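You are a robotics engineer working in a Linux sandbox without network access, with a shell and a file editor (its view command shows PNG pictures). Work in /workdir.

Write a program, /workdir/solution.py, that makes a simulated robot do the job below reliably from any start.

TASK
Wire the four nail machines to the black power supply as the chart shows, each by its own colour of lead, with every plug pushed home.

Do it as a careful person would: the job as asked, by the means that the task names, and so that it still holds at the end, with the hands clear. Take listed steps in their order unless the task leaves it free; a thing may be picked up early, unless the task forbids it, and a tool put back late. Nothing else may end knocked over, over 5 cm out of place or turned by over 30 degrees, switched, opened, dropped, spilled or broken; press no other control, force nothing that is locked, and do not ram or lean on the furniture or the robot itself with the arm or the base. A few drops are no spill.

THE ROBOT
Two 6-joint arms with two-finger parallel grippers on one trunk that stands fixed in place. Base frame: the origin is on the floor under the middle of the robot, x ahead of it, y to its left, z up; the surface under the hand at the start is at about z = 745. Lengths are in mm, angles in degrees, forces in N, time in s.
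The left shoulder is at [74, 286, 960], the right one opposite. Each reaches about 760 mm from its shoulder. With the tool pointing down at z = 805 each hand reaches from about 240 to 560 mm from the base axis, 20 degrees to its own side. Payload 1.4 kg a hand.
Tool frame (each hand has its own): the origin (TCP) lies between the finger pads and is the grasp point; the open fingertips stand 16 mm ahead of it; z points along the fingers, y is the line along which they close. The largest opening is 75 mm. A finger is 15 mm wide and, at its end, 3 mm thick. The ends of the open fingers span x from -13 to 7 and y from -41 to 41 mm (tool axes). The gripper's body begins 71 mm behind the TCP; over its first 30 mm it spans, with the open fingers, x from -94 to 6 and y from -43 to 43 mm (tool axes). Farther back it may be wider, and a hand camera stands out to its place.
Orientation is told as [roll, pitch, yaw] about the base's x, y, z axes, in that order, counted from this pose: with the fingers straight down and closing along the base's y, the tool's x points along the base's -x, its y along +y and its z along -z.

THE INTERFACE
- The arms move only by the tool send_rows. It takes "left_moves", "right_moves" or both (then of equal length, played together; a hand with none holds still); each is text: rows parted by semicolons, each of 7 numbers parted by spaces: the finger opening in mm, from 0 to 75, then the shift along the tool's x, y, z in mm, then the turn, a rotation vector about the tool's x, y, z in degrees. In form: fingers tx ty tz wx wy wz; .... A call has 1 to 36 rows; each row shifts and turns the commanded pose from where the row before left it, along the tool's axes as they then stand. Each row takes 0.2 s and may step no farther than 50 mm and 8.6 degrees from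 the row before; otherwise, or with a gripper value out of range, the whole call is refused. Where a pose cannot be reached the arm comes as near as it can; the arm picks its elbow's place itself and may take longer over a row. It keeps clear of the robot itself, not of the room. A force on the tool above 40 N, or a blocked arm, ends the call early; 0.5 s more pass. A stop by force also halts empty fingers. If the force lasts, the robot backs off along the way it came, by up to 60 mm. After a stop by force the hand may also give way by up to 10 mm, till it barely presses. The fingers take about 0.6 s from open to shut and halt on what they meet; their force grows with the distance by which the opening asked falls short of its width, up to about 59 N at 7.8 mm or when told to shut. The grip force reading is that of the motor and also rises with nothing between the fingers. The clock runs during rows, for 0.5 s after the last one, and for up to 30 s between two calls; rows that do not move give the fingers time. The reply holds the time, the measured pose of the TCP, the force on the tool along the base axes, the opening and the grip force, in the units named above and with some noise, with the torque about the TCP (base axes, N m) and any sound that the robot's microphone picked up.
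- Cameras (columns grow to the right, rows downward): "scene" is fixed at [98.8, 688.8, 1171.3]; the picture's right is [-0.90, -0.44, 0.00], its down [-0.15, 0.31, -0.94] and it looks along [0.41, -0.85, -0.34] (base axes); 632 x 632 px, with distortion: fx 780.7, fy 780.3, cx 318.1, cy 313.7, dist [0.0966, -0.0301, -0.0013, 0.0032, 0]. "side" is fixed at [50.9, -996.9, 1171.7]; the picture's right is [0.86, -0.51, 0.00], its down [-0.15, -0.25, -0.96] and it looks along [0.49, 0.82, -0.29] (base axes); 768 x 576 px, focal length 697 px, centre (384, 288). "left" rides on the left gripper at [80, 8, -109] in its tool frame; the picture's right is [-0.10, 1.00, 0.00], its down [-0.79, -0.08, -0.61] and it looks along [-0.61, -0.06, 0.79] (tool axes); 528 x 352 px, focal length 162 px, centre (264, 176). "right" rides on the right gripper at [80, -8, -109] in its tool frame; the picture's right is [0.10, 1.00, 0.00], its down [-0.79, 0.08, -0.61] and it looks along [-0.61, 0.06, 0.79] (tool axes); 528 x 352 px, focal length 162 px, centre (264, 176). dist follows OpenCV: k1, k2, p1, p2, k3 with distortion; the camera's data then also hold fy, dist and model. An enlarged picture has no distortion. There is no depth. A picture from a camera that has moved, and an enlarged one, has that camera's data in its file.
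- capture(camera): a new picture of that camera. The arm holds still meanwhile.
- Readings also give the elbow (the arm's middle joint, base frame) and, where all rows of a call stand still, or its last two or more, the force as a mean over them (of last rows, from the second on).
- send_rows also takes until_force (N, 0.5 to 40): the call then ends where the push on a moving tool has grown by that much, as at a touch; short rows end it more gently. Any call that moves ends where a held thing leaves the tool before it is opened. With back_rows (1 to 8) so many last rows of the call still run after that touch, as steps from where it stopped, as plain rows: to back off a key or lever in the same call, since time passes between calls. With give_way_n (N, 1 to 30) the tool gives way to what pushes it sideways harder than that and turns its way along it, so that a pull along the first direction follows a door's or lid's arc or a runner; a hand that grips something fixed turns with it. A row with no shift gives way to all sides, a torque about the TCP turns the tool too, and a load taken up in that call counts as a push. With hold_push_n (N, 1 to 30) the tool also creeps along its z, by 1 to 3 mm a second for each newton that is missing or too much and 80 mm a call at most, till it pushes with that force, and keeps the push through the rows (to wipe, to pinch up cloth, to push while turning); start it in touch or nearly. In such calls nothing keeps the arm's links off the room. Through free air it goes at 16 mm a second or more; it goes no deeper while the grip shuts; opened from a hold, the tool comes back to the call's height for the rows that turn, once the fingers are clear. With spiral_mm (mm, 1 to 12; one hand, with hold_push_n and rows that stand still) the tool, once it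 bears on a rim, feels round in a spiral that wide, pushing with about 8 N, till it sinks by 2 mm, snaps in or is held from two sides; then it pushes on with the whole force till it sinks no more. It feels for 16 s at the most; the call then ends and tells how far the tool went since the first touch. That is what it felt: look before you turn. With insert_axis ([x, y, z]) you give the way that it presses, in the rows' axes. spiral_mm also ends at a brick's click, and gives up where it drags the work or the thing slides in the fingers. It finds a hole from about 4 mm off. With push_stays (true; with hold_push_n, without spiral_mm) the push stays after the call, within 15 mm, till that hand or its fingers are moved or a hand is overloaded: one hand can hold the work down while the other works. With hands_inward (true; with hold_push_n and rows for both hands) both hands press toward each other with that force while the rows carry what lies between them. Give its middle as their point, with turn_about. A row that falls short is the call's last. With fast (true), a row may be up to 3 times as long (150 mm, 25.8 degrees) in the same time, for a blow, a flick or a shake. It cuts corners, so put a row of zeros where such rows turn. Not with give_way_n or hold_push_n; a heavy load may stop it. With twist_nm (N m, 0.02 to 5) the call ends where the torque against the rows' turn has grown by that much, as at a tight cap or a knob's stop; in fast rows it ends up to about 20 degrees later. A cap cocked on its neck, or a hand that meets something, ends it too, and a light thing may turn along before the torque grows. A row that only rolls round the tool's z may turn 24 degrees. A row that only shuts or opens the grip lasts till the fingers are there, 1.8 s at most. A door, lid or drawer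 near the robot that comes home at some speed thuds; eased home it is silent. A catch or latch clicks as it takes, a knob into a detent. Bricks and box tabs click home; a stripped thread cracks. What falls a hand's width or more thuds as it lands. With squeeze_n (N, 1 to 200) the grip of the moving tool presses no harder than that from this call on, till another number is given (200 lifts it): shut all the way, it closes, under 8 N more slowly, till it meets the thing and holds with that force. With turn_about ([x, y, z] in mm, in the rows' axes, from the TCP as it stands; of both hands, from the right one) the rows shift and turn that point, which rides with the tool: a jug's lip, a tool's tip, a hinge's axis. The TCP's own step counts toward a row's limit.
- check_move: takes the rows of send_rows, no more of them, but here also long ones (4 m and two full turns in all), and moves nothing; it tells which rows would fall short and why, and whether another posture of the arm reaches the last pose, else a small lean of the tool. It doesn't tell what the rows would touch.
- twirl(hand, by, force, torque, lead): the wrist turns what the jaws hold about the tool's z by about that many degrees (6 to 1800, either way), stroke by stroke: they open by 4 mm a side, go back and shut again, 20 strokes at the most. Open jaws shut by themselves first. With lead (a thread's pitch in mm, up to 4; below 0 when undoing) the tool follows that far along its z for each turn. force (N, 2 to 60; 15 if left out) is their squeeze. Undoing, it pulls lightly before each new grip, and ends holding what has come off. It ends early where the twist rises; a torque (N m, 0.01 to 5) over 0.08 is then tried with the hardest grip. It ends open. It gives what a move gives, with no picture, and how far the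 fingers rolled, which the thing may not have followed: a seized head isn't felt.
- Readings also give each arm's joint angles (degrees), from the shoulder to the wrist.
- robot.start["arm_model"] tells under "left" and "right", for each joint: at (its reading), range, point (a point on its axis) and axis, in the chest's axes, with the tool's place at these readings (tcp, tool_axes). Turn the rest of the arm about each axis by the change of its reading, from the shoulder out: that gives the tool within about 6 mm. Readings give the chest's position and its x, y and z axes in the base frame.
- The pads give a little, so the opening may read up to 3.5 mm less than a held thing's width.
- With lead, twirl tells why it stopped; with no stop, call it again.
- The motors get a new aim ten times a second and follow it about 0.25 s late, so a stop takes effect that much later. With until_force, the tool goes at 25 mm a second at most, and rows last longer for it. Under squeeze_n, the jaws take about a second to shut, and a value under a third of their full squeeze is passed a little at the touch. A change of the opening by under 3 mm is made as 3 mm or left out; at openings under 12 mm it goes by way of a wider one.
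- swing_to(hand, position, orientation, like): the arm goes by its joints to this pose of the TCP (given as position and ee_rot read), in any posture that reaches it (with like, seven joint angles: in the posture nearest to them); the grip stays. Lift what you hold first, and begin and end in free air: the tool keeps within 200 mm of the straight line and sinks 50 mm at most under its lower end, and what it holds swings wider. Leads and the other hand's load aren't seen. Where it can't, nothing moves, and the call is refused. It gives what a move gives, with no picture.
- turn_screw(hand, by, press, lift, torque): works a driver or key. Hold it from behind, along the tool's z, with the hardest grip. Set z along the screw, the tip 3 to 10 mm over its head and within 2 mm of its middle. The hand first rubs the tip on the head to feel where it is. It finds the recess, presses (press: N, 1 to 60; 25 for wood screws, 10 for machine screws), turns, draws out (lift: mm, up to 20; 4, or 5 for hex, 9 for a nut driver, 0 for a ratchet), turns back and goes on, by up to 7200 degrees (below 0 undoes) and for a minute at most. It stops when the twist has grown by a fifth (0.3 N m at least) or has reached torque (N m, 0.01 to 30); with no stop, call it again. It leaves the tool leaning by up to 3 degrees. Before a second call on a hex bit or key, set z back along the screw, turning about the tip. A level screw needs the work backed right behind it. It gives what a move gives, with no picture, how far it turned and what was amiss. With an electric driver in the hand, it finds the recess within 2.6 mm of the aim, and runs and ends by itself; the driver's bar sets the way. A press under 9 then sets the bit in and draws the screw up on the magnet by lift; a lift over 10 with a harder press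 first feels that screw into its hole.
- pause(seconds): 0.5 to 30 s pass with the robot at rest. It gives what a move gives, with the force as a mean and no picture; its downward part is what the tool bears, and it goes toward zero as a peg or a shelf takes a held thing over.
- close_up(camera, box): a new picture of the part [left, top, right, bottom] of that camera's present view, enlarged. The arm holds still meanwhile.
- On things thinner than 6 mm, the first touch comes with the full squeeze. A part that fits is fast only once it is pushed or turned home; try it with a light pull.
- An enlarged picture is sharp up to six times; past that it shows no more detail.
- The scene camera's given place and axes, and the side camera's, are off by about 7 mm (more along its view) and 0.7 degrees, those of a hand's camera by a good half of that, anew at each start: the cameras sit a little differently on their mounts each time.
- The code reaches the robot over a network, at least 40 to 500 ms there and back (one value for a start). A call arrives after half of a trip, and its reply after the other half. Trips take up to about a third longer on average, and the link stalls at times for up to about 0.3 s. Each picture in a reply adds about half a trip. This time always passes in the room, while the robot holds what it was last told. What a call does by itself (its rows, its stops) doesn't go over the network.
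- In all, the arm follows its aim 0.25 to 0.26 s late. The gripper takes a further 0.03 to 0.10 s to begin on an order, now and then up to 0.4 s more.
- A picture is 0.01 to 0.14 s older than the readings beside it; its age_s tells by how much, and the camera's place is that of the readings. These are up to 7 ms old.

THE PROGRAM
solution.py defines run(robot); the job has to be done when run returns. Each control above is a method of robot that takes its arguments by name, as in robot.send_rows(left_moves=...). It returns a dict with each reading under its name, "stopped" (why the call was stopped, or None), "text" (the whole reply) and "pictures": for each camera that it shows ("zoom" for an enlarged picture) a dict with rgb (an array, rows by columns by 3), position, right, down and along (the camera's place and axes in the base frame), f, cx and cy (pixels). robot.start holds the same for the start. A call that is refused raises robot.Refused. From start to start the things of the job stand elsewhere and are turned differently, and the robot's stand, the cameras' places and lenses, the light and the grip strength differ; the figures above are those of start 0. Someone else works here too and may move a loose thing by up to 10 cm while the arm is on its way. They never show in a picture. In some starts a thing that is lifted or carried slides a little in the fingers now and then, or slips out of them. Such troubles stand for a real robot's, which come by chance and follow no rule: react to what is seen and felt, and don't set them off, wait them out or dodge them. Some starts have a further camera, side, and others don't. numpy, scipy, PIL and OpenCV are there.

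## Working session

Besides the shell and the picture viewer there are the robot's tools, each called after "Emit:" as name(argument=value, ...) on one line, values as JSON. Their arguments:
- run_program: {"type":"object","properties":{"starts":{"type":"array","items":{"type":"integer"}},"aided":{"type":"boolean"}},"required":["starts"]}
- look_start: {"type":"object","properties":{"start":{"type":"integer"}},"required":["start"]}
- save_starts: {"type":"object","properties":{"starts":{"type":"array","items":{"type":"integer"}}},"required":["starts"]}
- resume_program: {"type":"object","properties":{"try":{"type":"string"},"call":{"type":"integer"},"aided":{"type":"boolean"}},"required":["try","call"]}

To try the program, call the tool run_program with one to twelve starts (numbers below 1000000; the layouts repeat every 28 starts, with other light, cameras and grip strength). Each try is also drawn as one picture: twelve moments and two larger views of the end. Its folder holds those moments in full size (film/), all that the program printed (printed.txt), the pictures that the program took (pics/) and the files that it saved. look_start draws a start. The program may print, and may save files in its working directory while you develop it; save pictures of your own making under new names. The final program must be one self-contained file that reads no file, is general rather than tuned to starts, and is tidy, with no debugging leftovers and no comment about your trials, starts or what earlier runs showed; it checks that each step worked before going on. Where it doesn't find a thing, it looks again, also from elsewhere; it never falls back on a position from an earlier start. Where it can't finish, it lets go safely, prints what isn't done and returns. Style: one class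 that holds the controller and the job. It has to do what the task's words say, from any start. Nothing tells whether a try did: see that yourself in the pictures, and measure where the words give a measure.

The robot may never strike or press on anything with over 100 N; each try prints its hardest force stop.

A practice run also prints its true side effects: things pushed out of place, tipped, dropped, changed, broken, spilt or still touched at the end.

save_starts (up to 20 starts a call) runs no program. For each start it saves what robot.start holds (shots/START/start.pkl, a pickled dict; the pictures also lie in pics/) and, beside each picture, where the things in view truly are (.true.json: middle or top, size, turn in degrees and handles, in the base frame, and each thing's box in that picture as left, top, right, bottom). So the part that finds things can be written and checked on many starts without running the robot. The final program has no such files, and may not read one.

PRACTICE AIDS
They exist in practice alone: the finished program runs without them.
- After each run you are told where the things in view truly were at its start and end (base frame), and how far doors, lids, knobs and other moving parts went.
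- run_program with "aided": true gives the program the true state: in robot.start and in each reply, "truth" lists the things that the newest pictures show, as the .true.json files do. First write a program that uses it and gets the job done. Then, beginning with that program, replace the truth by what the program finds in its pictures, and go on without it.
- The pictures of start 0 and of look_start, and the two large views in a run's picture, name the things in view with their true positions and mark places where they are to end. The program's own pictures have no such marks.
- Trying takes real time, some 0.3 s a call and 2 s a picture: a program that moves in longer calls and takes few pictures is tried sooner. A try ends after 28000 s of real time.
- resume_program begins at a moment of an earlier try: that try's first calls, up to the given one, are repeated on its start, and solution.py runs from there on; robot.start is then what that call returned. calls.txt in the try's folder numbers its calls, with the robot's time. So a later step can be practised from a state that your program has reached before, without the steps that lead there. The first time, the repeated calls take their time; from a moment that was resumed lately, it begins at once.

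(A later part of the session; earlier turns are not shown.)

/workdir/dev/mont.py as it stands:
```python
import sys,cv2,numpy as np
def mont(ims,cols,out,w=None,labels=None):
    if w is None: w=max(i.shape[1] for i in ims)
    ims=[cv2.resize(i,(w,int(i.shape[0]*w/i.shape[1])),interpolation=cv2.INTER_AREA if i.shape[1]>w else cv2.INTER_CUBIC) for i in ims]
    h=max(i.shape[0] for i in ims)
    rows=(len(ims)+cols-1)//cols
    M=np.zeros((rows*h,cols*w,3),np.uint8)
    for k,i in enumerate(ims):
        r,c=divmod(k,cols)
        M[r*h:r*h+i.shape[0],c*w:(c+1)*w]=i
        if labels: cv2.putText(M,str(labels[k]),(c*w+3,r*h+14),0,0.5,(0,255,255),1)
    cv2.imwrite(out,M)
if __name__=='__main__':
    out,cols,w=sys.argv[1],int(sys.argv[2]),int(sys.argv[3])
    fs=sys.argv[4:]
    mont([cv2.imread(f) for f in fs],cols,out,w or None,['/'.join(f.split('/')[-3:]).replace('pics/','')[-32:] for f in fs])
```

```bash
cd /workdir; ls runs/003_start0 runs/003_start0/*/; cut -c1-420 runs/003_start0/printed.txt | grep -v "^left_\|^right_\|^chest" ; head -5 runs/003_start0/calls.txt | cut -c1-300; grep -A20 "^go left" runs/003_start0/printed.txt | head -22 | cut -c1-200
```

```text
runs/003_start0:
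calls.txt
film
film.png
pics
printed.txt
solution.py

runs/003_start0/film/:
00_0s.png
01_7s.png
02_14s.png
03_17s.png
04_23s.png
05_28s.png
06_28s.png
07_34s.png
08_40s.png
09_46s.png
10_52s.png
11_56s.png

runs/003_start0/pics/:
000_left.json
000_left.png
000_right.json
000_right.png
000_scene.json
000_scene.png
000_side.json
000_side.png
007_right.json
007_right.png
008_zoom.json
008_zoom.png
009_zoom.json
009_zoom.png
013_right.json
013_right.png
014_zoom.json
014_zoom.png
016_zoom.json
016_zoom.png
017_zoom.json
017_zoom.png
018_scene.json
018_scene.png
019_side.json
019_side.png
021_zoom.json
021_zoom.png
022_zoom.json
022_zoom.png
[{'name': 'red lead', 'centre': [439.0, -313.0, 747.0], 'corners': [[473.0, -168.0, 751.0], [428.0, -165.0, 751.0], [414.0, -446.0, 747.0], [444.0, -446.0, 747.0]], 'top_z': 751.0}, {'name': 'red plug', 'centre': [430.0, -143.0, 751.0], 'size': [12.0, 12.0, 48.0], 'yaw': 176.0, 'tilt': 90, 'foot_top_z': [745.0, 757.0]}, {'name': 'red plug', 'centre': [474.0, -147.0, 751.0], 'size': [12.0, 12.0, 48.0], 'yaw': 0.0, 'ti
['Refused', 'start']
go left [300. 200. 990.] n 6 err [ 0.4 -1.  -1.1] [0.2 0.2 0.2] F [5.9, -2.9, 2.9] t 1.9 real 0.9 None []
t: 1.9
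left joints allow a turn about the tool's z of: [150.0, -100.0]
dict_keys(['stopped', 'text', 't', 'left_position', 'left_ee_rot', 'left_contact_force', 'left_ft_torque', 'left_gripper_width', 'left_grip_force', 'left_joint angles', 'left_elbow', 'right_position', 'right_ee_rot', 'right_contact_force', 'right_ft_torque', 'right_gripper_width', 'right_grip_force', 'right_joint angles', 'right_elbow', "left joints allow a turn about the tool's z of", 'chest position', 'chest axes',
go left [300. 200. 990.] n 1 err [ 0.1 -1.  -1. ] [0.3 0.2 0.2] F [1.7, -0.3, 0.5] t 2.8 real 0.5 None []
go left [300. 200. 990.] n 1 err [ 0.1 -1.  -1. ] [0.3 0.2 0.2] F [2.2, -0.7, 0.1] t 3.8 real 0.5 None []
go right [ 430. -145.  850.] n 13 err [-0.2 -1.7  0.2] [-0.2  0.  -0.1] F [-6.6, -2.0, -0.2] t 7.1 real 1.7 None []
go right [ 430. -145.  800.] n 2 err [ 1.  -2.   2.7] [-0.  -0.3 -0.3] F [0.2, -0.2, 3.1] t 8.3 real 0.8 None []
0.4746818542480469 taken dict_keys(['stopped', 'text', 'taken', 'truth', 'pictures'])
0.4671516418457031 2.00 times; it has an f, cx and cy of its own {'position': array([ 425.9, -269.1,  858.2]), 'right': array([-0.9985,  0.0072, -0.0547]), 'down': array([-0.0478,  0.3813,  0.9232]), 'along': array([ 0.0275,  0.9244, -0.3804]), 'f': 323.0, 'cx': 264.0, 'cy': 232.0, 'age_s': 0.044, 'rgb': (352, 528, 3)}
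0.40192580223083496 5.03 times; it has an f, cx and cy of its own {'position': array([ 425.9, -269.1,  858.2]), 'right': array([-0.9985,  0.0072, -0.0547]), 'down': array([-0.0478,  0.3813,  0.9232]), 'along': array([ 0.0275,  0.9244, -0.3804]), 'f': 812.2, 'cx': 264.0, 'cy': 432.5, 'age_s': 0.038, 'rgb': (352, 528, 3)}
go right [ 430. -145.  850.] n 2 err [-0.8 -1.3 -1.5] [-0.3  0.3 -0.2] F [6.5, -0.3, -0.8] t 10.5 real 0.6 None []
go right [520. -90. 800.] n 12 err [ 1.3 -0.5  0.7] [ 0.4 -0.3  0.1] F [-3.3, -2.2, 0.7] t 13.7 real 1.5 None []
{'position': array([ 398.1, -102.7,  855.2]), 'right': array([-0.1205,  0.9918, -0.0423]), 'down': array([0.3675, 0.0842, 0.9262]), 'along': array([ 0.9222,  0.0961, -0.3747]), 'f': 323.0, 'cx': 264.0, 'cy': 176.0, 'age_s': 0.029, 'rgb': (352, 528, 3)}
[{'name': 'red lead', 'centre': [439.0, -313.0, 747.0], 'corners': [[473.0, -168.0, 751.0], [428.0, -165.0, 751.0], [414.0, -446.0, 747.0], [444.0, -446.0, 747.0]], 'top_z': 751.0}, {'name': 'red plug', 'centre': [430.0, -143.0, 751.0], 'size': [12.0, 12.0, 48.0], 'yaw': 176.0, 'tilt': 90, 'foot_top_z': [745.0, 757.0]}, {'name': 'red plug', 'centre': [474.0, -147.0, 751.0], 'size': [12.0, 12.0, 48.0], 'yaw': 0.0, 'ti
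go right [520. -90. 800.] n 1 err [1.6 0.  0.3] [ 0.2 -0.3 -0.2] F [0.8, -0.6, -0.3] t 15.8 real 0.7 None []
{'position': array([ 398.2, -101.3,  854.9]), 'right': array([-0.115 ,  0.9923, -0.0464]), 'down': array([0.3683, 0.086 , 0.9257]), 'along': array([ 0.9225,  0.0894, -0.3753]), 'f': 161.5, 'cx': 264.0, 'cy': 176.0, 'age_s': 0.041, 'rgb': (352, 528, 3)}
go left [440. 100. 800.] n 9 err [-4.4  2.5 -0.9] [-0.   0.5 -0.1] F [1.4, -0.3, 0.5] t 19.8 real 1.3 None []
{'position': array([  98.8,  688.8, 1171.3]), 'right': array([-0.8996, -0.4368,  0.    ]), 'down': array([-0.1489,  0.3068, -0.9401]), 'along': array([ 0.4106, -0.8457, -0.341 ]), 'f': 791.7, 'cx': 319.1, 'cy': 313.2, 'age_s': 0.052, 'rgb': (632, 632, 3)}
go left [441.5 100.  800. ] n 1 err [-2.7  0.6 -0.1] [-0.2  0.1 -0.1] F [-3.8, 2.3, 0.7] t 21.6 real 0.5 None []
go left [443. 100. 800.] n 1 err [-1.9  1.   0. ] [-0.3 -0.   0. ] F [-6.8, 3.5, 2.1] t 22.6 real 0.5 None []
go left [444.5 100.  800. ] n 1 err [-1.  -0.6  0.6] [-0.3 -0.2 -0.1] F [-1.7, 1.9, 0.6] t 23.5 real 0.7 None []
go left [446. 100. 800.] n 1 err [-1.3 -0.4  1.5] [-0.3 -0.3 -0.1] F [-2.9, 0.5, 0.2] t 24.5 real 0.5 None []
go left [447.5 100.  800. ] n 1 err [-1.  -1.   1.4] [-0.2 -0.3 -0.1] F [-2.4, 2.4, -0.1] t 25.5 real 0.5 None []
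go left [449. 100. 800.] n 1 err [-0.7 -1.7  0.9] [-0.3 -0.2 -0.1] F [0.5, -0.4, -1.0] t 26.4 real 0.5 None []
go left [447.5 100.  800. ] n 1 err [ 0.7 -1.9  0.7] [-0.2 -0.3 -0.1] F [-0.6, 0.1, -1.1] t 27.4 real 0.5 None []
go left [446. 100. 800.] n 1 err [ 0.7 -1.1 -0.2] [-0.2 -0.1 -0.1] F [1.0, -0.4, -0.2] t 28.4 real 0.5 None []
go left [444.5 100.  800. ] n 1 err [-0.4 -0.5 -1.8] [ 0.1  0.3 -0.2] F [3.1, -0.7, -0.6] t 29.3 real 0.7 None []
go left [443. 100. 800.] n 1 err [-1.   0.3 -2.8] [ 0.2  0.4 -0.2] F [1.2, 0.1, 0.2] t 30.3 real 0.5 None []
go left [441.5 100.  800. ] n 1 err [-1.   1.2 -2.6] [ 0.2  0.5 -0.2] F [3.1, -2.8, -0.6] t 31.3 real 0.5 None []
go left [440. 100. 800.] n 1 err [-0.6 -0.1 -2.6] [ 0.2  0.5 -0.3] F [2.6, -0.6, -0.6] t 32.3 real 0.5 None []
go left [440.  101.5 800. ] n 1 err [-1.2 -0.2 -2.3] [ 0.2  0.6 -0.2] F [1.8, -1.1, -1.4] t 33.2 real 0.5 None []
go left [440. 103. 800.] n 1 err [-1.6  0.1 -2. ] [ 0.2  0.5 -0.1] F [-1.7, -0.3, 0.2] t 34.2 real 0.5 None []
go left [440.  104.5 800. ] n 1 err [-2.  -0.5 -2.3] [ 0.2  0.5 -0.1] F [1.3, -0.6, -0.1] t 35.2 real 0.7 None []
go left [440. 106. 800.] n 1 err [-2.3 -0.4 -3.1] [ 0.2  0.5 -0.1] F [1.0, -2.3, -1.4] t 36.1 real 0.5 None []
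go left [440.  107.5 800. ] n 1 err [-2.3 -0.5 -2.6] [ 0.3  0.5 -0. ] F [1.6, -1.0, 0.4] t 37.1 real 0.5 None []
go left [440. 109. 800.] n 1 err [-2.4  0.  -3.6] [ 0.3  0.5 -0. ] F [2.0, -1.7, 0.6] t 38.1 real 0.5 None []
go left [440.  107.5 800. ] n 1 err [-2.6  1.1 -3.7] [ 0.3  0.5 -0. ] F [-0.5, 0.5, -1.4] t 39.0 real 0.5 None []
go left [440. 106. 800.] n 1 err [-2.6  1.9 -3.2] [ 0.3  0.4 -0.1] F [-0.4, -0.2, -0.1] t 40.0 real 0.5 None []
go left [440.  104.5 800. ] n 1 err [-1.9  1.7 -2.5] [ 0.3  0.3 -0.2] F [-0.4, 1.2, -0.8] t 40.9 real 0.8 None []
go left [440. 103. 800.] n 1 err [-1.2  2.2 -1.6] [ 0.2  0.2 -0.2] F [-2.1, 1.6, -0.2] t 41.9 real 0.5 None []
go left [440.  101.5 800. ] n 1 err [-1.3  1.1 -0.8] [-0.   0.1 -0.3] F [-1.1, 0.4, -0.1] t 42.9 real 0.5 None []
go left [440. 100. 800.] n 1 err [-1.   0.6 -0.2] [-0.1 -0.  -0.3] F [-2.4, 1.9, 1.0] t 43.8 real 0.5 None []
go left [440.  100.  801.5] n 1 err [-0.9  0.7 -0.6] [-0.1  0.1 -0.3] F [-0.5, 2.0, 0.0] t 44.8 real 0.5 None []
go left [440. 100. 803.] n 1 err [-1.   0.8 -1.6] [-0.   0.2 -0.4] F [-0.3, 1.5, 0.0] t 45.8 real 0.5 None []
go left [440.  100.  804.5] n 1 err [-1.8  1.2 -3.4] [ 0.1  0.4 -0.4] F [-0.7, 1.3, -0.5] t 46.7 real 0.7 None []
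go left [440. 100. 806.] n 1 err [-1.3  0.9 -3.7] [ 0.1  0.4 -0.4] F [0.7, -0.5, -0.5] t 47.7 real 0.5 None []
go left [440.  100.  807.5] n 1 err [-1.1  0.9 -3.7] [ 0.2  0.5 -0.4] F [-0.4, -0.3, -1.7] t 48.6 real 0.5 None []
go left [440. 100. 809.] n 1 err [-1.1  0.9 -3.6] [ 0.2  0.5 -0.3] F [-0.4, 0.6, 1.4] t 49.6 real 0.5 None []
go left [440.  100.  807.5] n 1 err [-1.1  0.9 -2.2] [ 0.2  0.5 -0.3] F [-0.8, 0.9, 0.2] t 50.6 real 0.5 None []
go left [440. 100. 806.] n 1 err [-0.8  0.9 -0.6] [ 0.1  0.4 -0.4] F [-0.5, -0.5, 0.0] t 51.5 real 0.5 None []
go left [440.  100.  804.5] n 1 err [-0.2 -0.2  1.1] [-0.1  0.2 -0.3] F [1.4, -1.6, 0.4] t 52.5 real 0.8 None []
go left [440. 100. 803.] n 1 err [ 0.5 -0.5  2. ] [-0.2 -0.  -0.4] F [-1.0, 1.2, 1.2] t 53.5 real 0.5 None []
go left [440.  100.  801.5] n 1 err [ 0.1 -0.3  2.3] [-0.2 -0.  -0.3] F [0.7, 0.0, 0.9] t 54.5 real 0.5 None []
go left [440. 100. 800.] n 1 err [ 0.4 -0.4  2.8] [-0.2 -0.  -0.3] F [0.0, 0.0, 0.5] t 55.5 real 0.5 None []
{'stopped': None, 'text': 'left hand would fall short: row 1 (row 1: the arm is stretched; short by 83.0 mm and 0.0 degrees; no clear posture reaches the last pose from here)', 'left hand would fall short': 'row 1 (row 1: the arm is stretched; short by 83.0 mm and 0.0 degrees; no clear posture reaches the last pose from here)', 'truth': [{'name': 'red lead', 'centre': [439.0, -313.0, 747.0], 'corners': [[473.0, -168.
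1 1.9 s send_rows
2 2.8 s send_rows
3 3.8 s send_rows
4 7.1 s send_rows
5 8.3 s send_rows
go left [300. 200. 990.] n 6 err [ 0.4 -1.  -1.1] [0.2 0.2 0.2] F [5.9, -2.9, 2.9] t 1.9 real 0.9 None []
t: 1.9
left_position: [300.4, 199.0, 988.9]
left_ee_rot: [0.2, 0.2, 0.2]
left_contact_force: [5.9, -2.9, 2.9]
left_ft_torque: [0.06, 0.02, 0.05]
left_gripper_width: 75.0
left_grip_force: 0.0
left_joint angles: [19.6, 6.6, 0.0, 95.5, 78.1, 90.1, 19.8]
left_elbow: [107.1, 283.0, 1222.2]
right_position: [316.9, -236.0, 989.8]
right_ee_rot: [0.4, -0.2, -0.1]
right_contact_force: [-0.3, -0.4, 0.7]
right_ft_torque: [0.01, 0.01, 0.01]
right_gripper_width: 75.0
right_grip_force: 0.0
right_joint angles: [11.8, 7.5, 0.0, 94.3, 77.9, 89.6, 11.9]
right_elbow: [112.9, -289.1, 1221.9]
left joints allow a turn about the tool's z of: [150.0, -100.0]
chest position: [-0.0, 0.1, 960.1]
chest axes: [[1.0, 0.0, 0.0], [0.0, 1.0, 0.0], [0.0, 0.0, 1.0]]
--
```

View /workdir/runs/003_start0/film.png

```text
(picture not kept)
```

```bash
cd /workdir; python3 dev/mont.py tmp/m1.png 3 528 runs/003_start0/pics/{007_right,008_zoom,009_zoom,013_right,014_zoom,016_zoom,021_zoom,019_side,018_scene}.png
```

```text
(no output)
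```

View /workdir/tmp/m1.png

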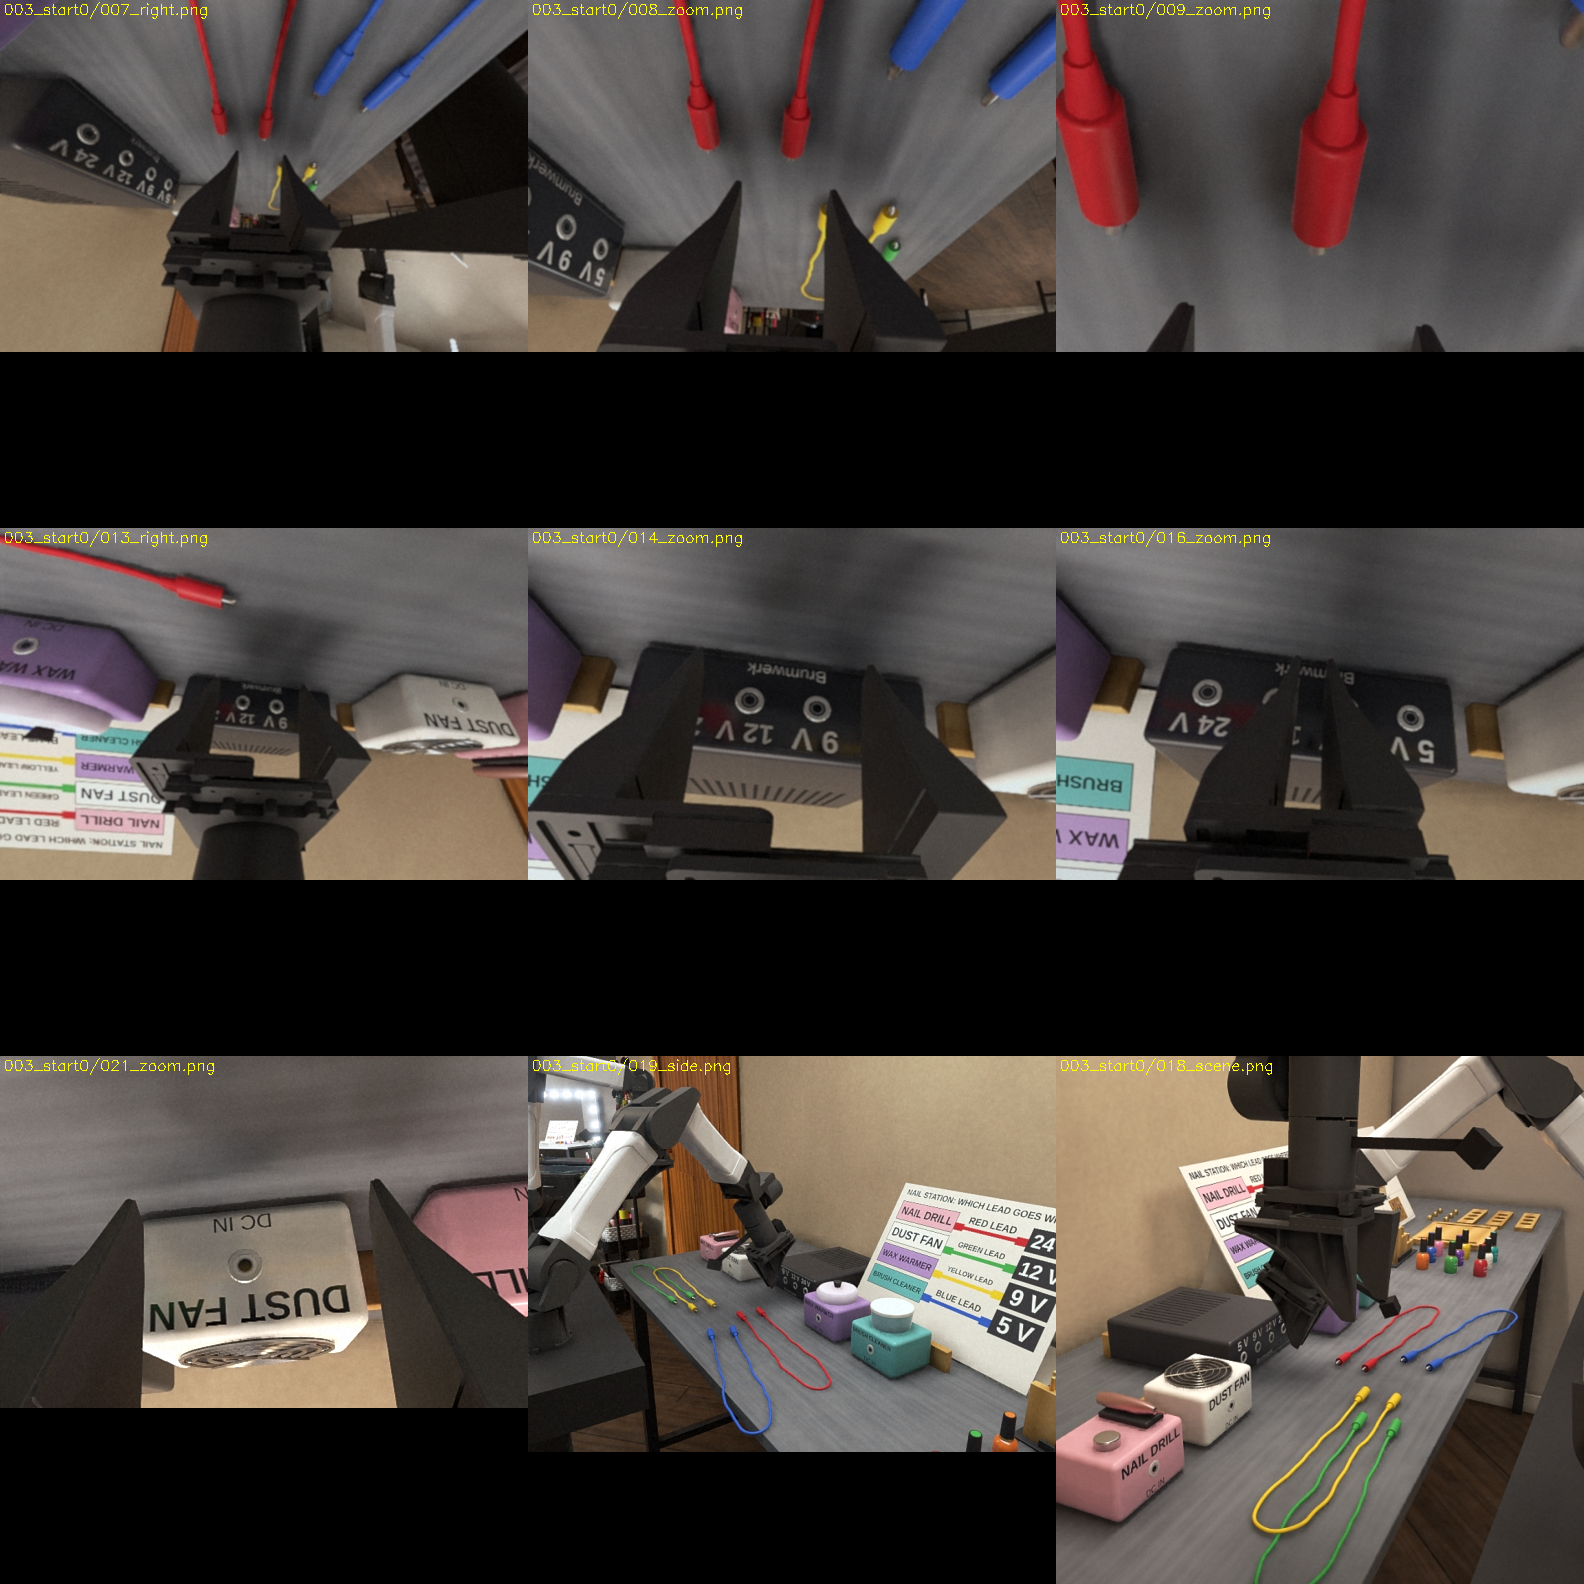

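```bash
cd /workdir; cat > dev/base.py <<'E'
import numpy as np, time, pickle, cv2
from scipy.spatial.transform import Rotation as Rot
R0=np.diag([-1.,1,-1])
def rpy(r): return Rot.from_euler('xyz',r,degrees=True).as_matrix()@R0
def rod(w): return cv2.Rodrigues(np.asarray(w,float))[0]
def logr(R): return Rot.from_matrix(R).as_rotvec()
def att(yaw,tilt,roll=0):
    y,t,r=np.radians([yaw,tilt,roll])
    return rod([0,0,y])@rod([r,0,0])@rod([0,-t,0])@R0
J=[0,1,3,4,5,6]
class Kin:
    def __init__(s,start,a):
        m=start['arm_model'][a]; c=np.array(start['chest position'])
        s.q0=np.radians(m['at'])[J]; s.lim=np.radians(m['range'])[J]
        s.P=np.array(m['point'])[J]+c; A=np.array(m['axis'])[J]; s.A=A/np.linalg.norm(A,axis=1)[:,None]
        s.p=np.array(m['tcp'])+c; s.R=Rot.from_matrix(np.array(m['tool_axes']).T).as_matrix()
    def fk(s,q):
        R=np.eye(3);t=np.zeros(3);P=np.zeros((6,3));A=np.zeros((6,3))
        for i in range(6):
            P[i]=R@s.P[i]+t;A[i]=R@s.A[i]
            R=R@rod(s.A[i]*(q[i]-s.q0[i])); t=P[i]-R@s.P[i]
        return R@s.p+t,R@s.R,P,A
    def ik(s,p,R,q=None):
        if q is None:
            q=np.radians([0,45,80,40,90,0.]); az=np.arctan2(p[1]-s.P[0,1],p[0]-s.P[0,0]); sg=s.A[0,2]
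            q[0]=az*sg; yaw=np.arctan2(-R[1,0],-R[0,0]); q[5]=sg*((az-yaw+np.pi)%(2*np.pi)-np.pi)
        q=q.copy()
        for it in range(25):
            x,Q,P,A=s.fk(q)
            e=np.r_[p-x,200*logr(R@Q.T)]
            if np.abs(e).max()<0.2: return q
            Jm=np.vstack([np.cross(A,x-P).T,200*A.T])
            d=np.linalg.solve(Jm.T@Jm+25*np.eye(6),Jm.T@e)
            q+=d*min(1,0.6/np.abs(d).max())
        return None
    def margin(s,p,R):
        q=s.ik(np.array(p,float),R)
        if q is None: return -99
        return np.degrees(min((q-s.lim[:,0]).min(),(s.lim[:,1]-q).min(),q[2]-np.radians(20)))
class C:
    def __init__(s,robot):
        s.r=robot; s.last=robot.start
        s.cmd={a:s.pose(a) for a in('left','right')}; s.g={'left':75,'right':75}
        s.kin={a:Kin(robot.start,a) for a in s.cmd}; s.log=[]
    def pose(s,a): return np.array(s.last[a+'_position']),rpy(s.last[a+'_ee_rot'])
    def go(s,a,p,R,g=None,step=30,still=0,quiet=False,**k):
        if g is not None: s.g[a]=g
        p0,Ra=s.cmd[a]; p=np.array(p,float)
        w=logr(Ra.T@R)
        n=int(max(1,np.ceil(np.linalg.norm(p-p0)/step),np.ceil(np.degrees(np.linalg.norm(w))/7)))
        rows=[]
        for i in range(n):
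            Ri=Ra@rod(w*i/n)
            rows.append(' '.join('%.3f'%v for v in [s.g[a],*(Ri.T@(p-p0)/n),*np.degrees(w/n)]))
        rows+=['%g 0 0 0 0 0 0'%s.g[a]]*still
        t=time.time()
        s.last=s.r.send_rows(**{a+'_moves':'; '.join(rows)},**k)
        s.cmd[a]=(p,R)
        q,Q=s.pose(a)
        if not quiet or s.last['stopped']: print('go',a,p.round(1),'n',n,'err',(q-p).round(1),np.degrees(logr(Q@R.T)).round(1),'F',s.last[a+'_contact_force'],'g',s.last[a+'_gripper_width'],'t',s.last['t'],'real %.1f'%(time.time()-t),s.last['stopped'])
        return s.last
    def shot(s,a,box=None,tag=None):
        r=s.r.capture(camera=a) if box is None else s.r.close_up(camera=a,box=[float(b) for b in box])
        p=dict(list(r['pictures'].values())[0]); p['cam']=a; p['tag']=tag; p['truth']=r.get('truth')
        p['read']={k:v for k,v in s.last.items() if k not in('pictures','truth','text','arm_model')}
        s.log.append(p); return p
    def save(s,name):
        pickle.dump({'start':s.r.start,'log':s.log},open(name,'wb'))
E
cat > dev/e2.py <<'E'
def run(robot):
    c=C(robot); rng=np.random.default_rng(1)
    c.go('right',[250,-420,1000],att(0,10)); c.go('left',[250,420,1000],att(0,10))
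    c.shot('scene',[0,0,632,632]); c.shot('side')
    for a,sg in(('left',1),('right',-1)):
        poses=[]
        while len(poses)<36:
            p=np.array([rng.uniform(300,460),sg*rng.uniform(-120,330),rng.uniform(815,900)])
            yaw=rng.normal(0,35);R=att(yaw,rng.uniform(10,35),rng.uniform(-20,20))
            if c.kin[a].margin(p,R)>8: poses.append((p,R,yaw))
        for p,R,y in poses:
            c.go(a,p,R,g=0,quiet=True,still=1)
            c.shot(a); c.shot(a,[132,88,396,264])
        c.go(a,[380,sg*200,900],att(0,10),g=75)
        for g in(75,50,30,12,0):
            c.go(a,[380,sg*200,900],att(0,10),g=g,still=4)
            c.shot(a,[200,120,328,205],tag='finger')
        c.go(a,[250,sg*420,1000],att(0,10))
    c.go('right',[380,-100,930],att(0,0),g=12)
    c.go('left',[400,40,950],att(-90,50),g=75)
    c.shot('left',tag='prof');c.shot('left',[176,110,352,242],tag='prof')
    c.save('data.pkl')
E
cat dev/base.py dev/e2.py > solution.py
```

```text
(no output)
```

Emit:
run_program(starts=[0,4,9], aided=true)

```text
start 0: the program ran to its end; ended at 286 s after 248 calls; force stops 0; side effects: none; picture: runs/004_start0/film.png
truly, at the start (base frame, mm): red lead middle [439.0, -313.0, 747.0]; red plug middle [430.0, -143.0, 751.0], turned 176.0 degrees; red plug middle [474.0, -147.0, 751.0], turned 0.0 degrees; green lead middle [340.0, 187.0, 747.0]; green plug middle [332.0, 17.0, 751.0], turned 155.0 degrees; green plug middle [377.0, 21.0, 751.0], turned -179.0 degrees; yellow lead middle [377.0, 120.0, 748.0]; yellow plug middle [357.0, -49.0, 751.0], turned 2.0 degrees; yellow plug middle [402.0, -48.0, 751.0], turned 3.0 degrees; blue lead middle [325.0, -359.0, 747.0]; blue plug middle [343.0, -190.0,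 751.0], turned -13.0 degrees; blue plug middle [387.0, -201.0, 751.0], turned -13.0 degrees; wax warmer middle [573.0, -286.0, 796.0], turned -88.0 degrees; dust fan middle [560.0, 104.0, 779.0], turned -88.0 degrees; brush cleaner middle [579.0, -436.0, 797.0], turned -88.0 degrees; nail drill middle [555.0, 254.0, 791.0], turned -88.0 degrees
truly, at the end (base frame, mm): red lead middle [439.0, -313.0, 747.0]; red plug middle [430.0, -143.0, 751.0], turned 176.0 degrees; red plug middle [474.0, -147.0, 751.0], turned 0.0 degrees; green lead middle [340.0, 187.0, 747.0]; green plug middle [332.0, 17.0, 751.0], turned 155.0 degrees; green plug middle [377.0, 21.0, 751.0], turned -179.0 degrees; yellow lead middle [377.0, 120.0, 748.0]; yellow plug middle [357.0, -49.0, 751.0], turned 2.0 degrees; yellow plug middle [402.0, -48.0, 751.0], turned 3.0 degrees; blue lead middle [325.0, -359.0, 747.0]; blue plug middle [343.0, -190.0, 751.0], turned -13.0 degrees; blue plug middle [387.0, -201.0, 751.0], turned -13.0 degrees; dust fan middle [560.0, 104.0, 779.0], turned -88.0 degrees; wax warmer middle [573.0, -286.0, 796.0], turned -88.0 degrees; nail drill middle [555.0, 254.0, 791.0], turned -88.0 degrees; power supply middle [691.0, -86.0, 779.0], turned -88.0 degrees
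go right [ 250. -420. 1000.] n 7 err [-1.3 -1.8 -0.2] [-0.2  0.2 -0. ] F [5.3, -1.5, 4.5] g 75.0 t 2.1 real 1.1 None
go left [ 250.  420. 1000.] n 13 err [-2.  -1.7  0.9] [0.2 0.5 0.2] F [-1.2, -1.5, -1.2] g 75.0 t 5.5 real 1.8 None
go left [380. 200. 900.] n 5 err [-0.9  1.4 -0.8] [ 0.3 -0.2  0.3] F [-7.7, 3.1, -1.6] g 75.0 t 132.5 real 1.0 None
go left [380. 200. 900.] n 1 err [-0.4  1.5 -0.5] [ 0.3 -0.3  0.3] F [-2.5, 0.7, -0.1] g 75.0 t 134.3 real 0.8 None
go left [380. 200. 900.] n 1 err [-0.5  1.6 -0.8] [ 0.3 -0.2  0.3] F [-1.6, 0.5, -1.0] g 50.0 t 136.6 real 1.0 None
go left [380. 200. 900.] n 1 err [ 0.2  1.4 -0.3] [ 0.3 -0.2  0.3] F [-1.5, 0.3, -0.4] g 30.0 t 139.0 real 1.1 None
go left [380. 200. 900.] n 1 err [ 0.3  1.  -0.2] [ 0.3 -0.2  0.3] F [0.4, 0.1, 0.3] g 12.0 t 141.4 real 1.0 None
go left [380. 200. 900.] n 1 err [ 0.   0.6 -0.9] [ 0.3 -0.1  0.3] F [-0.7, 0.6, -1.1] g 0.0 t 143.8 real 1.0 None
go left [ 250.  420. 1000.] n 10 err [-1.5  0.2 -2.4] [0.3 0.5 0.4] F [-2.5, -3.5, -4.7] g 0.0 t 146.9 real 1.5 None
go right [ 380. -200.  900.] n 6 err [ 1.6  1.4 -3.3] [-0.3 -0.2  0.2] F [-1.5, 0.3, -1.7] g 75.0 t 264.6 real 1.2 None
go right [ 380. -200.  900.] n 1 err [ 1.6  1.4 -3.3] [-0.4 -0.2  0.2] F [1.1, 0.3, 0.5] g 75.0 t 266.3 real 1.2 None
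go right [ 380. -200.  900.] n 1 err [ 0.4  1.5 -3.1] [-0.2 -0.   0.1] F [0.9, 0.7, -0.6] g 50.0 t 268.6 real 1.0 None
go right [ 380. -200.  900.] n 1 err [-0.1  1.  -3.1] [-0.1  0.2 -0. ] F [0.4, -1.2, 0.5] g 30.0 t 271.0 real 1.0 None
go right [ 380. -200.  900.] n 1 err [-0.1  1.7 -2.6] [-0.1 -0.   0.1] F [2.4, 0.6, -0.2] g 12.0 t 273.3 real 1.1 None
go right [ 380. -200.  900.] n 1 err [-0.1  1.6 -2.8] [-0.1  0.1  0.1] F [-0.5, -0.3, -0.2] g 0.0 t 275.7 real 1.0 None
go right [ 250. -420. 1000.] n 10 err [-0.5 -0.2 -3.6] [-0.1  0.5  0.1] F [1.6, 0.8, -3.1] g 0.0 t 278.8 real 1.5 None
go right [ 380. -100.  930.] n 12 err [ 1.5 -2.5 -1.3] [ 0.2 -0.8 -0.1] F [-0.1, -0.7, 0.1] g 12.0 t 282.0 real 1.9 None
go left [400.  40. 950.] n 14 err [-1.1  2.  -1. ] [ 0.3 -0.1  0.6] F [-3.7, 2.0, -0.7] g 74.8 t 285.6 real 1.8 None

start 4: the program ran to its end; ended at 274 s after 248 calls; force stops 0; side effects: none; picture: runs/004_start4/film.png
truly, at the start (base frame, mm): red lead middle [379.0, -214.0, 747.0]; red plug middle [423.0, -48.0, 751.0], turned 159.0 degrees; red plug middle [463.0, -68.0, 751.0], turned -7.0 degrees; green lead middle [298.0, 158.0, 746.0]; green plug middle [335.0, -8.0, 751.0], turned -160.0 degrees; green plug middle [377.0, 8.0, 751.0], turned -160.0 degrees; yellow lead middle [414.0, 284.0, 747.0]; yellow plug middle [418.0, 114.0, 751.0], turned 14.0 degrees; yellow plug middle [462.0, 121.0, 751.0], turned -178.0 degrees; blue lead middle [325.0, -304.0, 748.0]; blue plug middle [352.0, -136.0, 751.0], turned -17.0 degrees; blue plug middle [396.0, -150.0, 751.0], turned -19.0 degrees; wax warmer middle [573.0, -215.0, 796.0], turned -88.0 degrees; dust fan middle [560.0, 175.0, 779.0], turned -88.0 degrees; brush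 cleaner middle [579.0, -365.0, 797.0], turned -88.0 degrees; nail drill middle [554.0, 325.0, 791.0], turned -88.0 degrees
truly, at the end (base frame, mm): red lead middle [379.0, -214.0, 747.0]; red plug middle [423.0, -48.0, 751.0], turned 159.0 degrees; red plug middle [463.0, -68.0, 751.0], turned -7.0 degrees; green lead middle [298.0, 158.0, 746.0]; green plug middle [335.0, -8.0, 751.0], turned -160.0 degrees; green plug middle [377.0, 8.0, 751.0], turned -160.0 degrees; yellow lead middle [414.0, 284.0, 747.0]; yellow plug middle [418.0, 114.0, 751.0], turned 14.0 degrees; yellow plug middle [462.0, 121.0, 751.0], turned -178.0 degrees; blue lead middle [325.0, -304.0, 748.0]; blue plug middle [352.0, -136.0, 751.0], turned -17.0 degrees; blue plug middle [396.0, -150.0, 751.0], turned -19.0 degrees; dust fan middle [560.0, 175.0, 779.0], turned -88.0 degrees; wax warmer middle [573.0, -215.0, 796.0], turned -88.0 degrees; power supply middle [691.0, -15.0, 779.0], turned -88.0 degrees; nail drill middle [554.0, 325.0, 791.0], turned -88.0 degrees
go right [ 250. -420. 1000.] n 10 err [-2.3  1.4 -1.3] [ 0.1  0.2 -0.1] F [1.9, 1.4, 0.3] g 75.0 t 2.6 real 1.4 None
go left [ 250.  420. 1000.] n 12 err [-1.1 -0.7 -1.3] [ 0.   0.3 -0.2] F [-2.5, -3.2, -2.6] g 75.0 t 5.8 real 1.7 None
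go left [380. 200. 900.] n 5 err [-3.1 -0.3  0.2] [ 0.2 -0.2  0. ] F [-4.3, 1.8, -1.4] g 75.0 t 126.4 real 1.0 None
go left [380. 200. 900.] n 1 err [-2.7 -0.3  0.4] [ 0.1 -0.3  0. ] F [-1.1, 1.4, -0.9] g 75.0 t 128.2 real 0.8 None
go left [380. 200. 900.] n 1 err [-2.7 -0.2  0.3] [ 0.1 -0.3  0. ] F [-1.8, 1.0, -0.2] g 49.9 t 130.4 real 1.0 None
go left [380. 200. 900.] n 1 err [-2.7 -0.3  0.3] [ 0.1 -0.3  0. ] F [-2.5, 1.7, -0.1] g 30.1 t 132.7 real 1.0 None
go left [380. 200. 900.] n 1 err [-2.7 -0.4  0.3] [ 0.1 -0.3  0. ] F [-2.0, 0.0, -0.4] g 12.1 t 134.9 real 1.0 None
go left [380. 200. 900.] n 1 err [-2.7 -0.3  0.3] [ 0.1 -0.3  0. ] F [-1.3, 0.2, 0.8] g 0.0 t 137.2 real 1.0 None
go left [ 250.  420. 1000.] n 10 err [ 0.   0.4 -1.9] [0.3 0.6 0.1] F [0.8, -0.7, -1.1] g 0.0 t 140.2 real 1.5 None
go right [ 380. -200.  900.] n 6 err [ 2.1  1.1 -2. ] [-0.3 -0.3  0.2] F [4.7, 0.6, 0.3] g 75.0 t 252.6 real 1.1 None
go right [ 380. -200.  900.] n 1 err [ 2.2  1.1 -2.2] [-0.4 -0.3  0.2] F [2.4, 0.5, -0.6] g 75.0 t 254.3 real 0.9 None
go right [ 380. -200.  900.] n 1 err [ 2.   1.7 -2.5] [ 0.  -0.2  0.1] F [0.2, -0.1, 0.4] g 49.9 t 256.5 real 1.0 None
go right [ 380. -200.  900.] n 1 err [ 0.6  1.1 -2.4] [-0.1  0.1  0.2] F [-1.6, -0.3, -1.4] g 30.1 t 258.8 real 1.0 None
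go right [ 380. -200.  900.] n 1 err [ 0.6  1.4 -2.5] [-0.   0.1  0.2] F [2.1, 1.5, -1.3] g 12.1 t 261.4 real 1.1 None
go right [ 380. -200.  900.] n 1 err [ 0.2  1.5 -2.5] [-0.1  0.2  0.3] F [-0.6, -0.5, -1.3] g 0.0 t 263.7 real 1.0 None
go right [ 250. -420. 1000.] n 10 err [-1.1  0.9 -4.1] [-0.2  0.5  0.1] F [0.3, 1.3, -1.8] g 0.0 t 266.7 real 1.5 None
go right [ 380. -100.  930.] n 12 err [-0.1 -0.1  0.7] [ 0.1 -0.4  0.2] F [-6.2, -3.0, -2.2] g 12.1 t 269.8 real 1.6 None
go left [400.  40. 950.] n 14 err [ 0.7  1.4 -1.8] [ 0.1 -0.1  0.6] F [0.9, -1.7, 1.4] g 75.0 t 273.4 real 2.0 None

start 9: the program ran to its end; ended at 257 s after 248 calls; force stops 0; side effects: none; picture: runs/004_start9/film.png
truly, at the start (base frame, mm): red lead middle [394.0, -161.0, 748.0]; red plug middle [398.0, 8.0, 751.0], turned -5.0 degrees; red plug middle [441.0, 3.0, 751.0], turned -6.0 degrees; green lead middle [349.0, 265.0, 747.0]; green plug middle [336.0, 96.0, 751.0], turned 143.0 degrees; green plug middle [381.0, 98.0, 751.0], turned -176.0 degrees; yellow lead middle [459.0, 224.0, 747.0]; yellow plug middle [467.0, 62.0, 751.0], turned 0.0 degrees; yellow plug middle [512.0, 60.0, 751.0], turned 174.0 degrees; blue lead middle [449.0, -284.0, 747.0]; blue plug middle [414.0, -119.0, 751.0], turned 171.0 degrees; blue plug middle [462.0, -114.0, 751.0], turned 12.0 degrees; wax warmer middle [573.0, -215.0, 796.0], turned -88.0 degrees; dust fan middle [560.0, 175.0, 779.0], turned -88.0 degrees; brush cleaner middle [579.0, -365.0, 797.0], turned -88.0 degrees; nail drill middle [554.0, 325.0, 791.0], turned -88.0 degrees
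truly, at the end (base frame, mm): red lead middle [394.0, -161.0, 748.0]; red plug middle [398.0, 8.0, 751.0], turned -5.0 degrees; red plug middle [441.0, 3.0, 751.0], turned -6.0 degrees; green lead middle [349.0, 265.0, 747.0]; green plug middle [336.0, 96.0, 751.0], turned 143.0 degrees; green plug middle [381.0, 98.0, 751.0], turned -176.0 degrees; yellow lead middle [459.0, 224.0, 747.0]; yellow plug middle [467.0, 62.0, 751.0], turned 0.0 degrees; yellow plug middle [512.0, 60.0, 751.0], turned 174.0 degrees; blue lead middle [449.0, -284.0, 747.0]; blue plug middle [414.0, -119.0, 751.0], turned 171.0 degrees; blue plug middle [462.0, -114.0, 751.0], turned 12.0 degrees; wax warmer middle [573.0, -215.0, 796.0], turned -88.0 degrees; dust fan middle [560.0, 175.0, 779.0], turned -88.0 degrees; power supply middle [691.0, -15.0, 779.0], turned -88.0 degrees; brush cleaner middle [579.0, -365.0, 797.0], turned -88.0 degrees
go right [ 250. -420. 1000.] n 9 err [-3.2  0.7 -0.4] [-0.1  0.2 -0.2] F [2.6, 0.7, 1.8] g 75.0 t 2.6 real 1.4 None
go left [ 250.  420. 1000.] n 12 err [ 0.5 -0.9 -0.2] [0.1 0.3 0.2] F [-2.6, -3.6, -3.6] g 75.0 t 5.6 real 1.7 None
go left [380. 200. 900.] n 5 err [-0.5  1.8 -0.9] [ 0.4 -0.4  0.2] F [-7.9, 2.2, -1.8] g 75.0 t 119.1 real 1.0 None
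go left [380. 200. 900.] n 1 err [-0.7  1.6 -1.1] [ 0.4 -0.4  0.2] F [-2.2, 0.6, -1.2] g 75.0 t 120.9 real 0.9 None
go left [380. 200. 900.] n 1 err [ 0.3  1.  -0.6] [ 0.2 -0.1  0.1] F [-1.0, 0.5, 0.0] g 50.1 t 123.0 real 1.0 None
go left [380. 200. 900.] n 1 err [ 0.3  0.9 -0.6] [ 0.3 -0.1  0.2] F [1.0, 0.4, 0.0] g 30.0 t 125.2 real 1.0 None
go left [380. 200. 900.] n 1 err [ 0.2  0.9 -0.6] [ 0.3 -0.1  0.2] F [0.8, 0.1, 0.6] g 12.0 t 127.3 real 0.9 None
go left [380. 200. 900.] n 1 err [ 0.2  0.9 -0.6] [ 0.3 -0.1  0.2] F [0.1, -0.3, 1.3] g 0.0 t 129.4 real 0.9 None
go left [ 250.  420. 1000.] n 10 err [-0.5 -0.2 -1.9] [0.3 0.4 0.2] F [0.6, -1.6, -3.7] g 0.0 t 132.3 real 1.5 None
go right [ 380. -200.  900.] n 6 err [ 0.7 -1.4 -2.8] [-0.3  0.1  0. ] F [-3.2, -0.3, -1.0] g 75.0 t 236.7 real 1.0 None
go right [ 380. -200.  900.] n 1 err [ 0.7 -1.  -2.7] [-0.3  0.1  0.2] F [1.7, -0.3, -0.3] g 75.0 t 238.4 real 1.1 None
go right [ 380. -200.  900.] n 1 err [ 0.5 -0.4 -2.4] [-0.1  0.1  0.3] F [1.7, 1.0, 0.1] g 50.1 t 240.5 real 0.9 None
go right [ 380. -200.  900.] n 1 err [ 0.2  0.1 -2.5] [-0.1  0.1 -0. ] F [1.9, 1.2, -0.6] g 30.0 t 242.6 real 1.0 None
go right [ 380. -200.  900.] n 1 err [ 0.3 -0.2 -2.5] [-0.1  0.1 -0. ] F [-0.1, 0.8, -0.6] g 12.0 t 244.7 real 0.9 None
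go right [ 380. -200.  900.] n 1 err [ 0.2 -0.1 -2.6] [-0.1  0.1 -0. ] F [1.3, 0.7, -0.2] g 0.0 t 246.8 real 0.9 None
go right [ 250. -420. 1000.] n 10 err [-0.4  2.7 -3.8] [-0.2  0.4 -0.1] F [-1.2, 3.2, -4.7] g 0.0 t 249.8 real 1.4 None
go right [ 380. -100.  930.] n 12 err [-1.6 -2.2  0.3] [-0.2 -0.4  0.3] F [-8.7, -5.2, -2.2] g 12.0 t 252.9 real 2.0 None
go left [400.  40. 950.] n 14 err [-1.5  2.  -0.5] [0.2 0.1 0.5] F [-5.3, 2.9, -0.5] g 74.8 t 256.3 real 1.8 None
```

```bash
cd /workdir; df -h . | tail -1; du -sh runs; ls runs/004_start0; ls runs/004_start0/pics/*.png | tail -8; python3 - <<'E'
import pickle,sys,cv2
sys.path.insert(0,'dev');from mont import mont
D=pickle.load(open('runs/004_start4/data.pkl','rb'))['log']
ims=[p['rgb'][...,::-1] for p in D]
mont([ims[i] for i in (2,3,4,5,80,81,-7,-5,-4,-3,-2,-1)],3,'tmp/m1.png')
E
```

```text
/dev/vda        252G  2.0G   80G   3% /
421M	runs
calls.txt
data.pkl
film
film.png
pics
printed.txt
solution.py
runs/004_start0/pics/262_zoom.png
runs/004_start0/pics/266_zoom.png
runs/004_start0/pics/268_zoom.png
runs/004_start0/pics/270_zoom.png
runs/004_start0/pics/272_zoom.png
runs/004_start0/pics/274_zoom.png
runs/004_start0/pics/279_left.png
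runs/004_start0/pics/280_zoom.png
```

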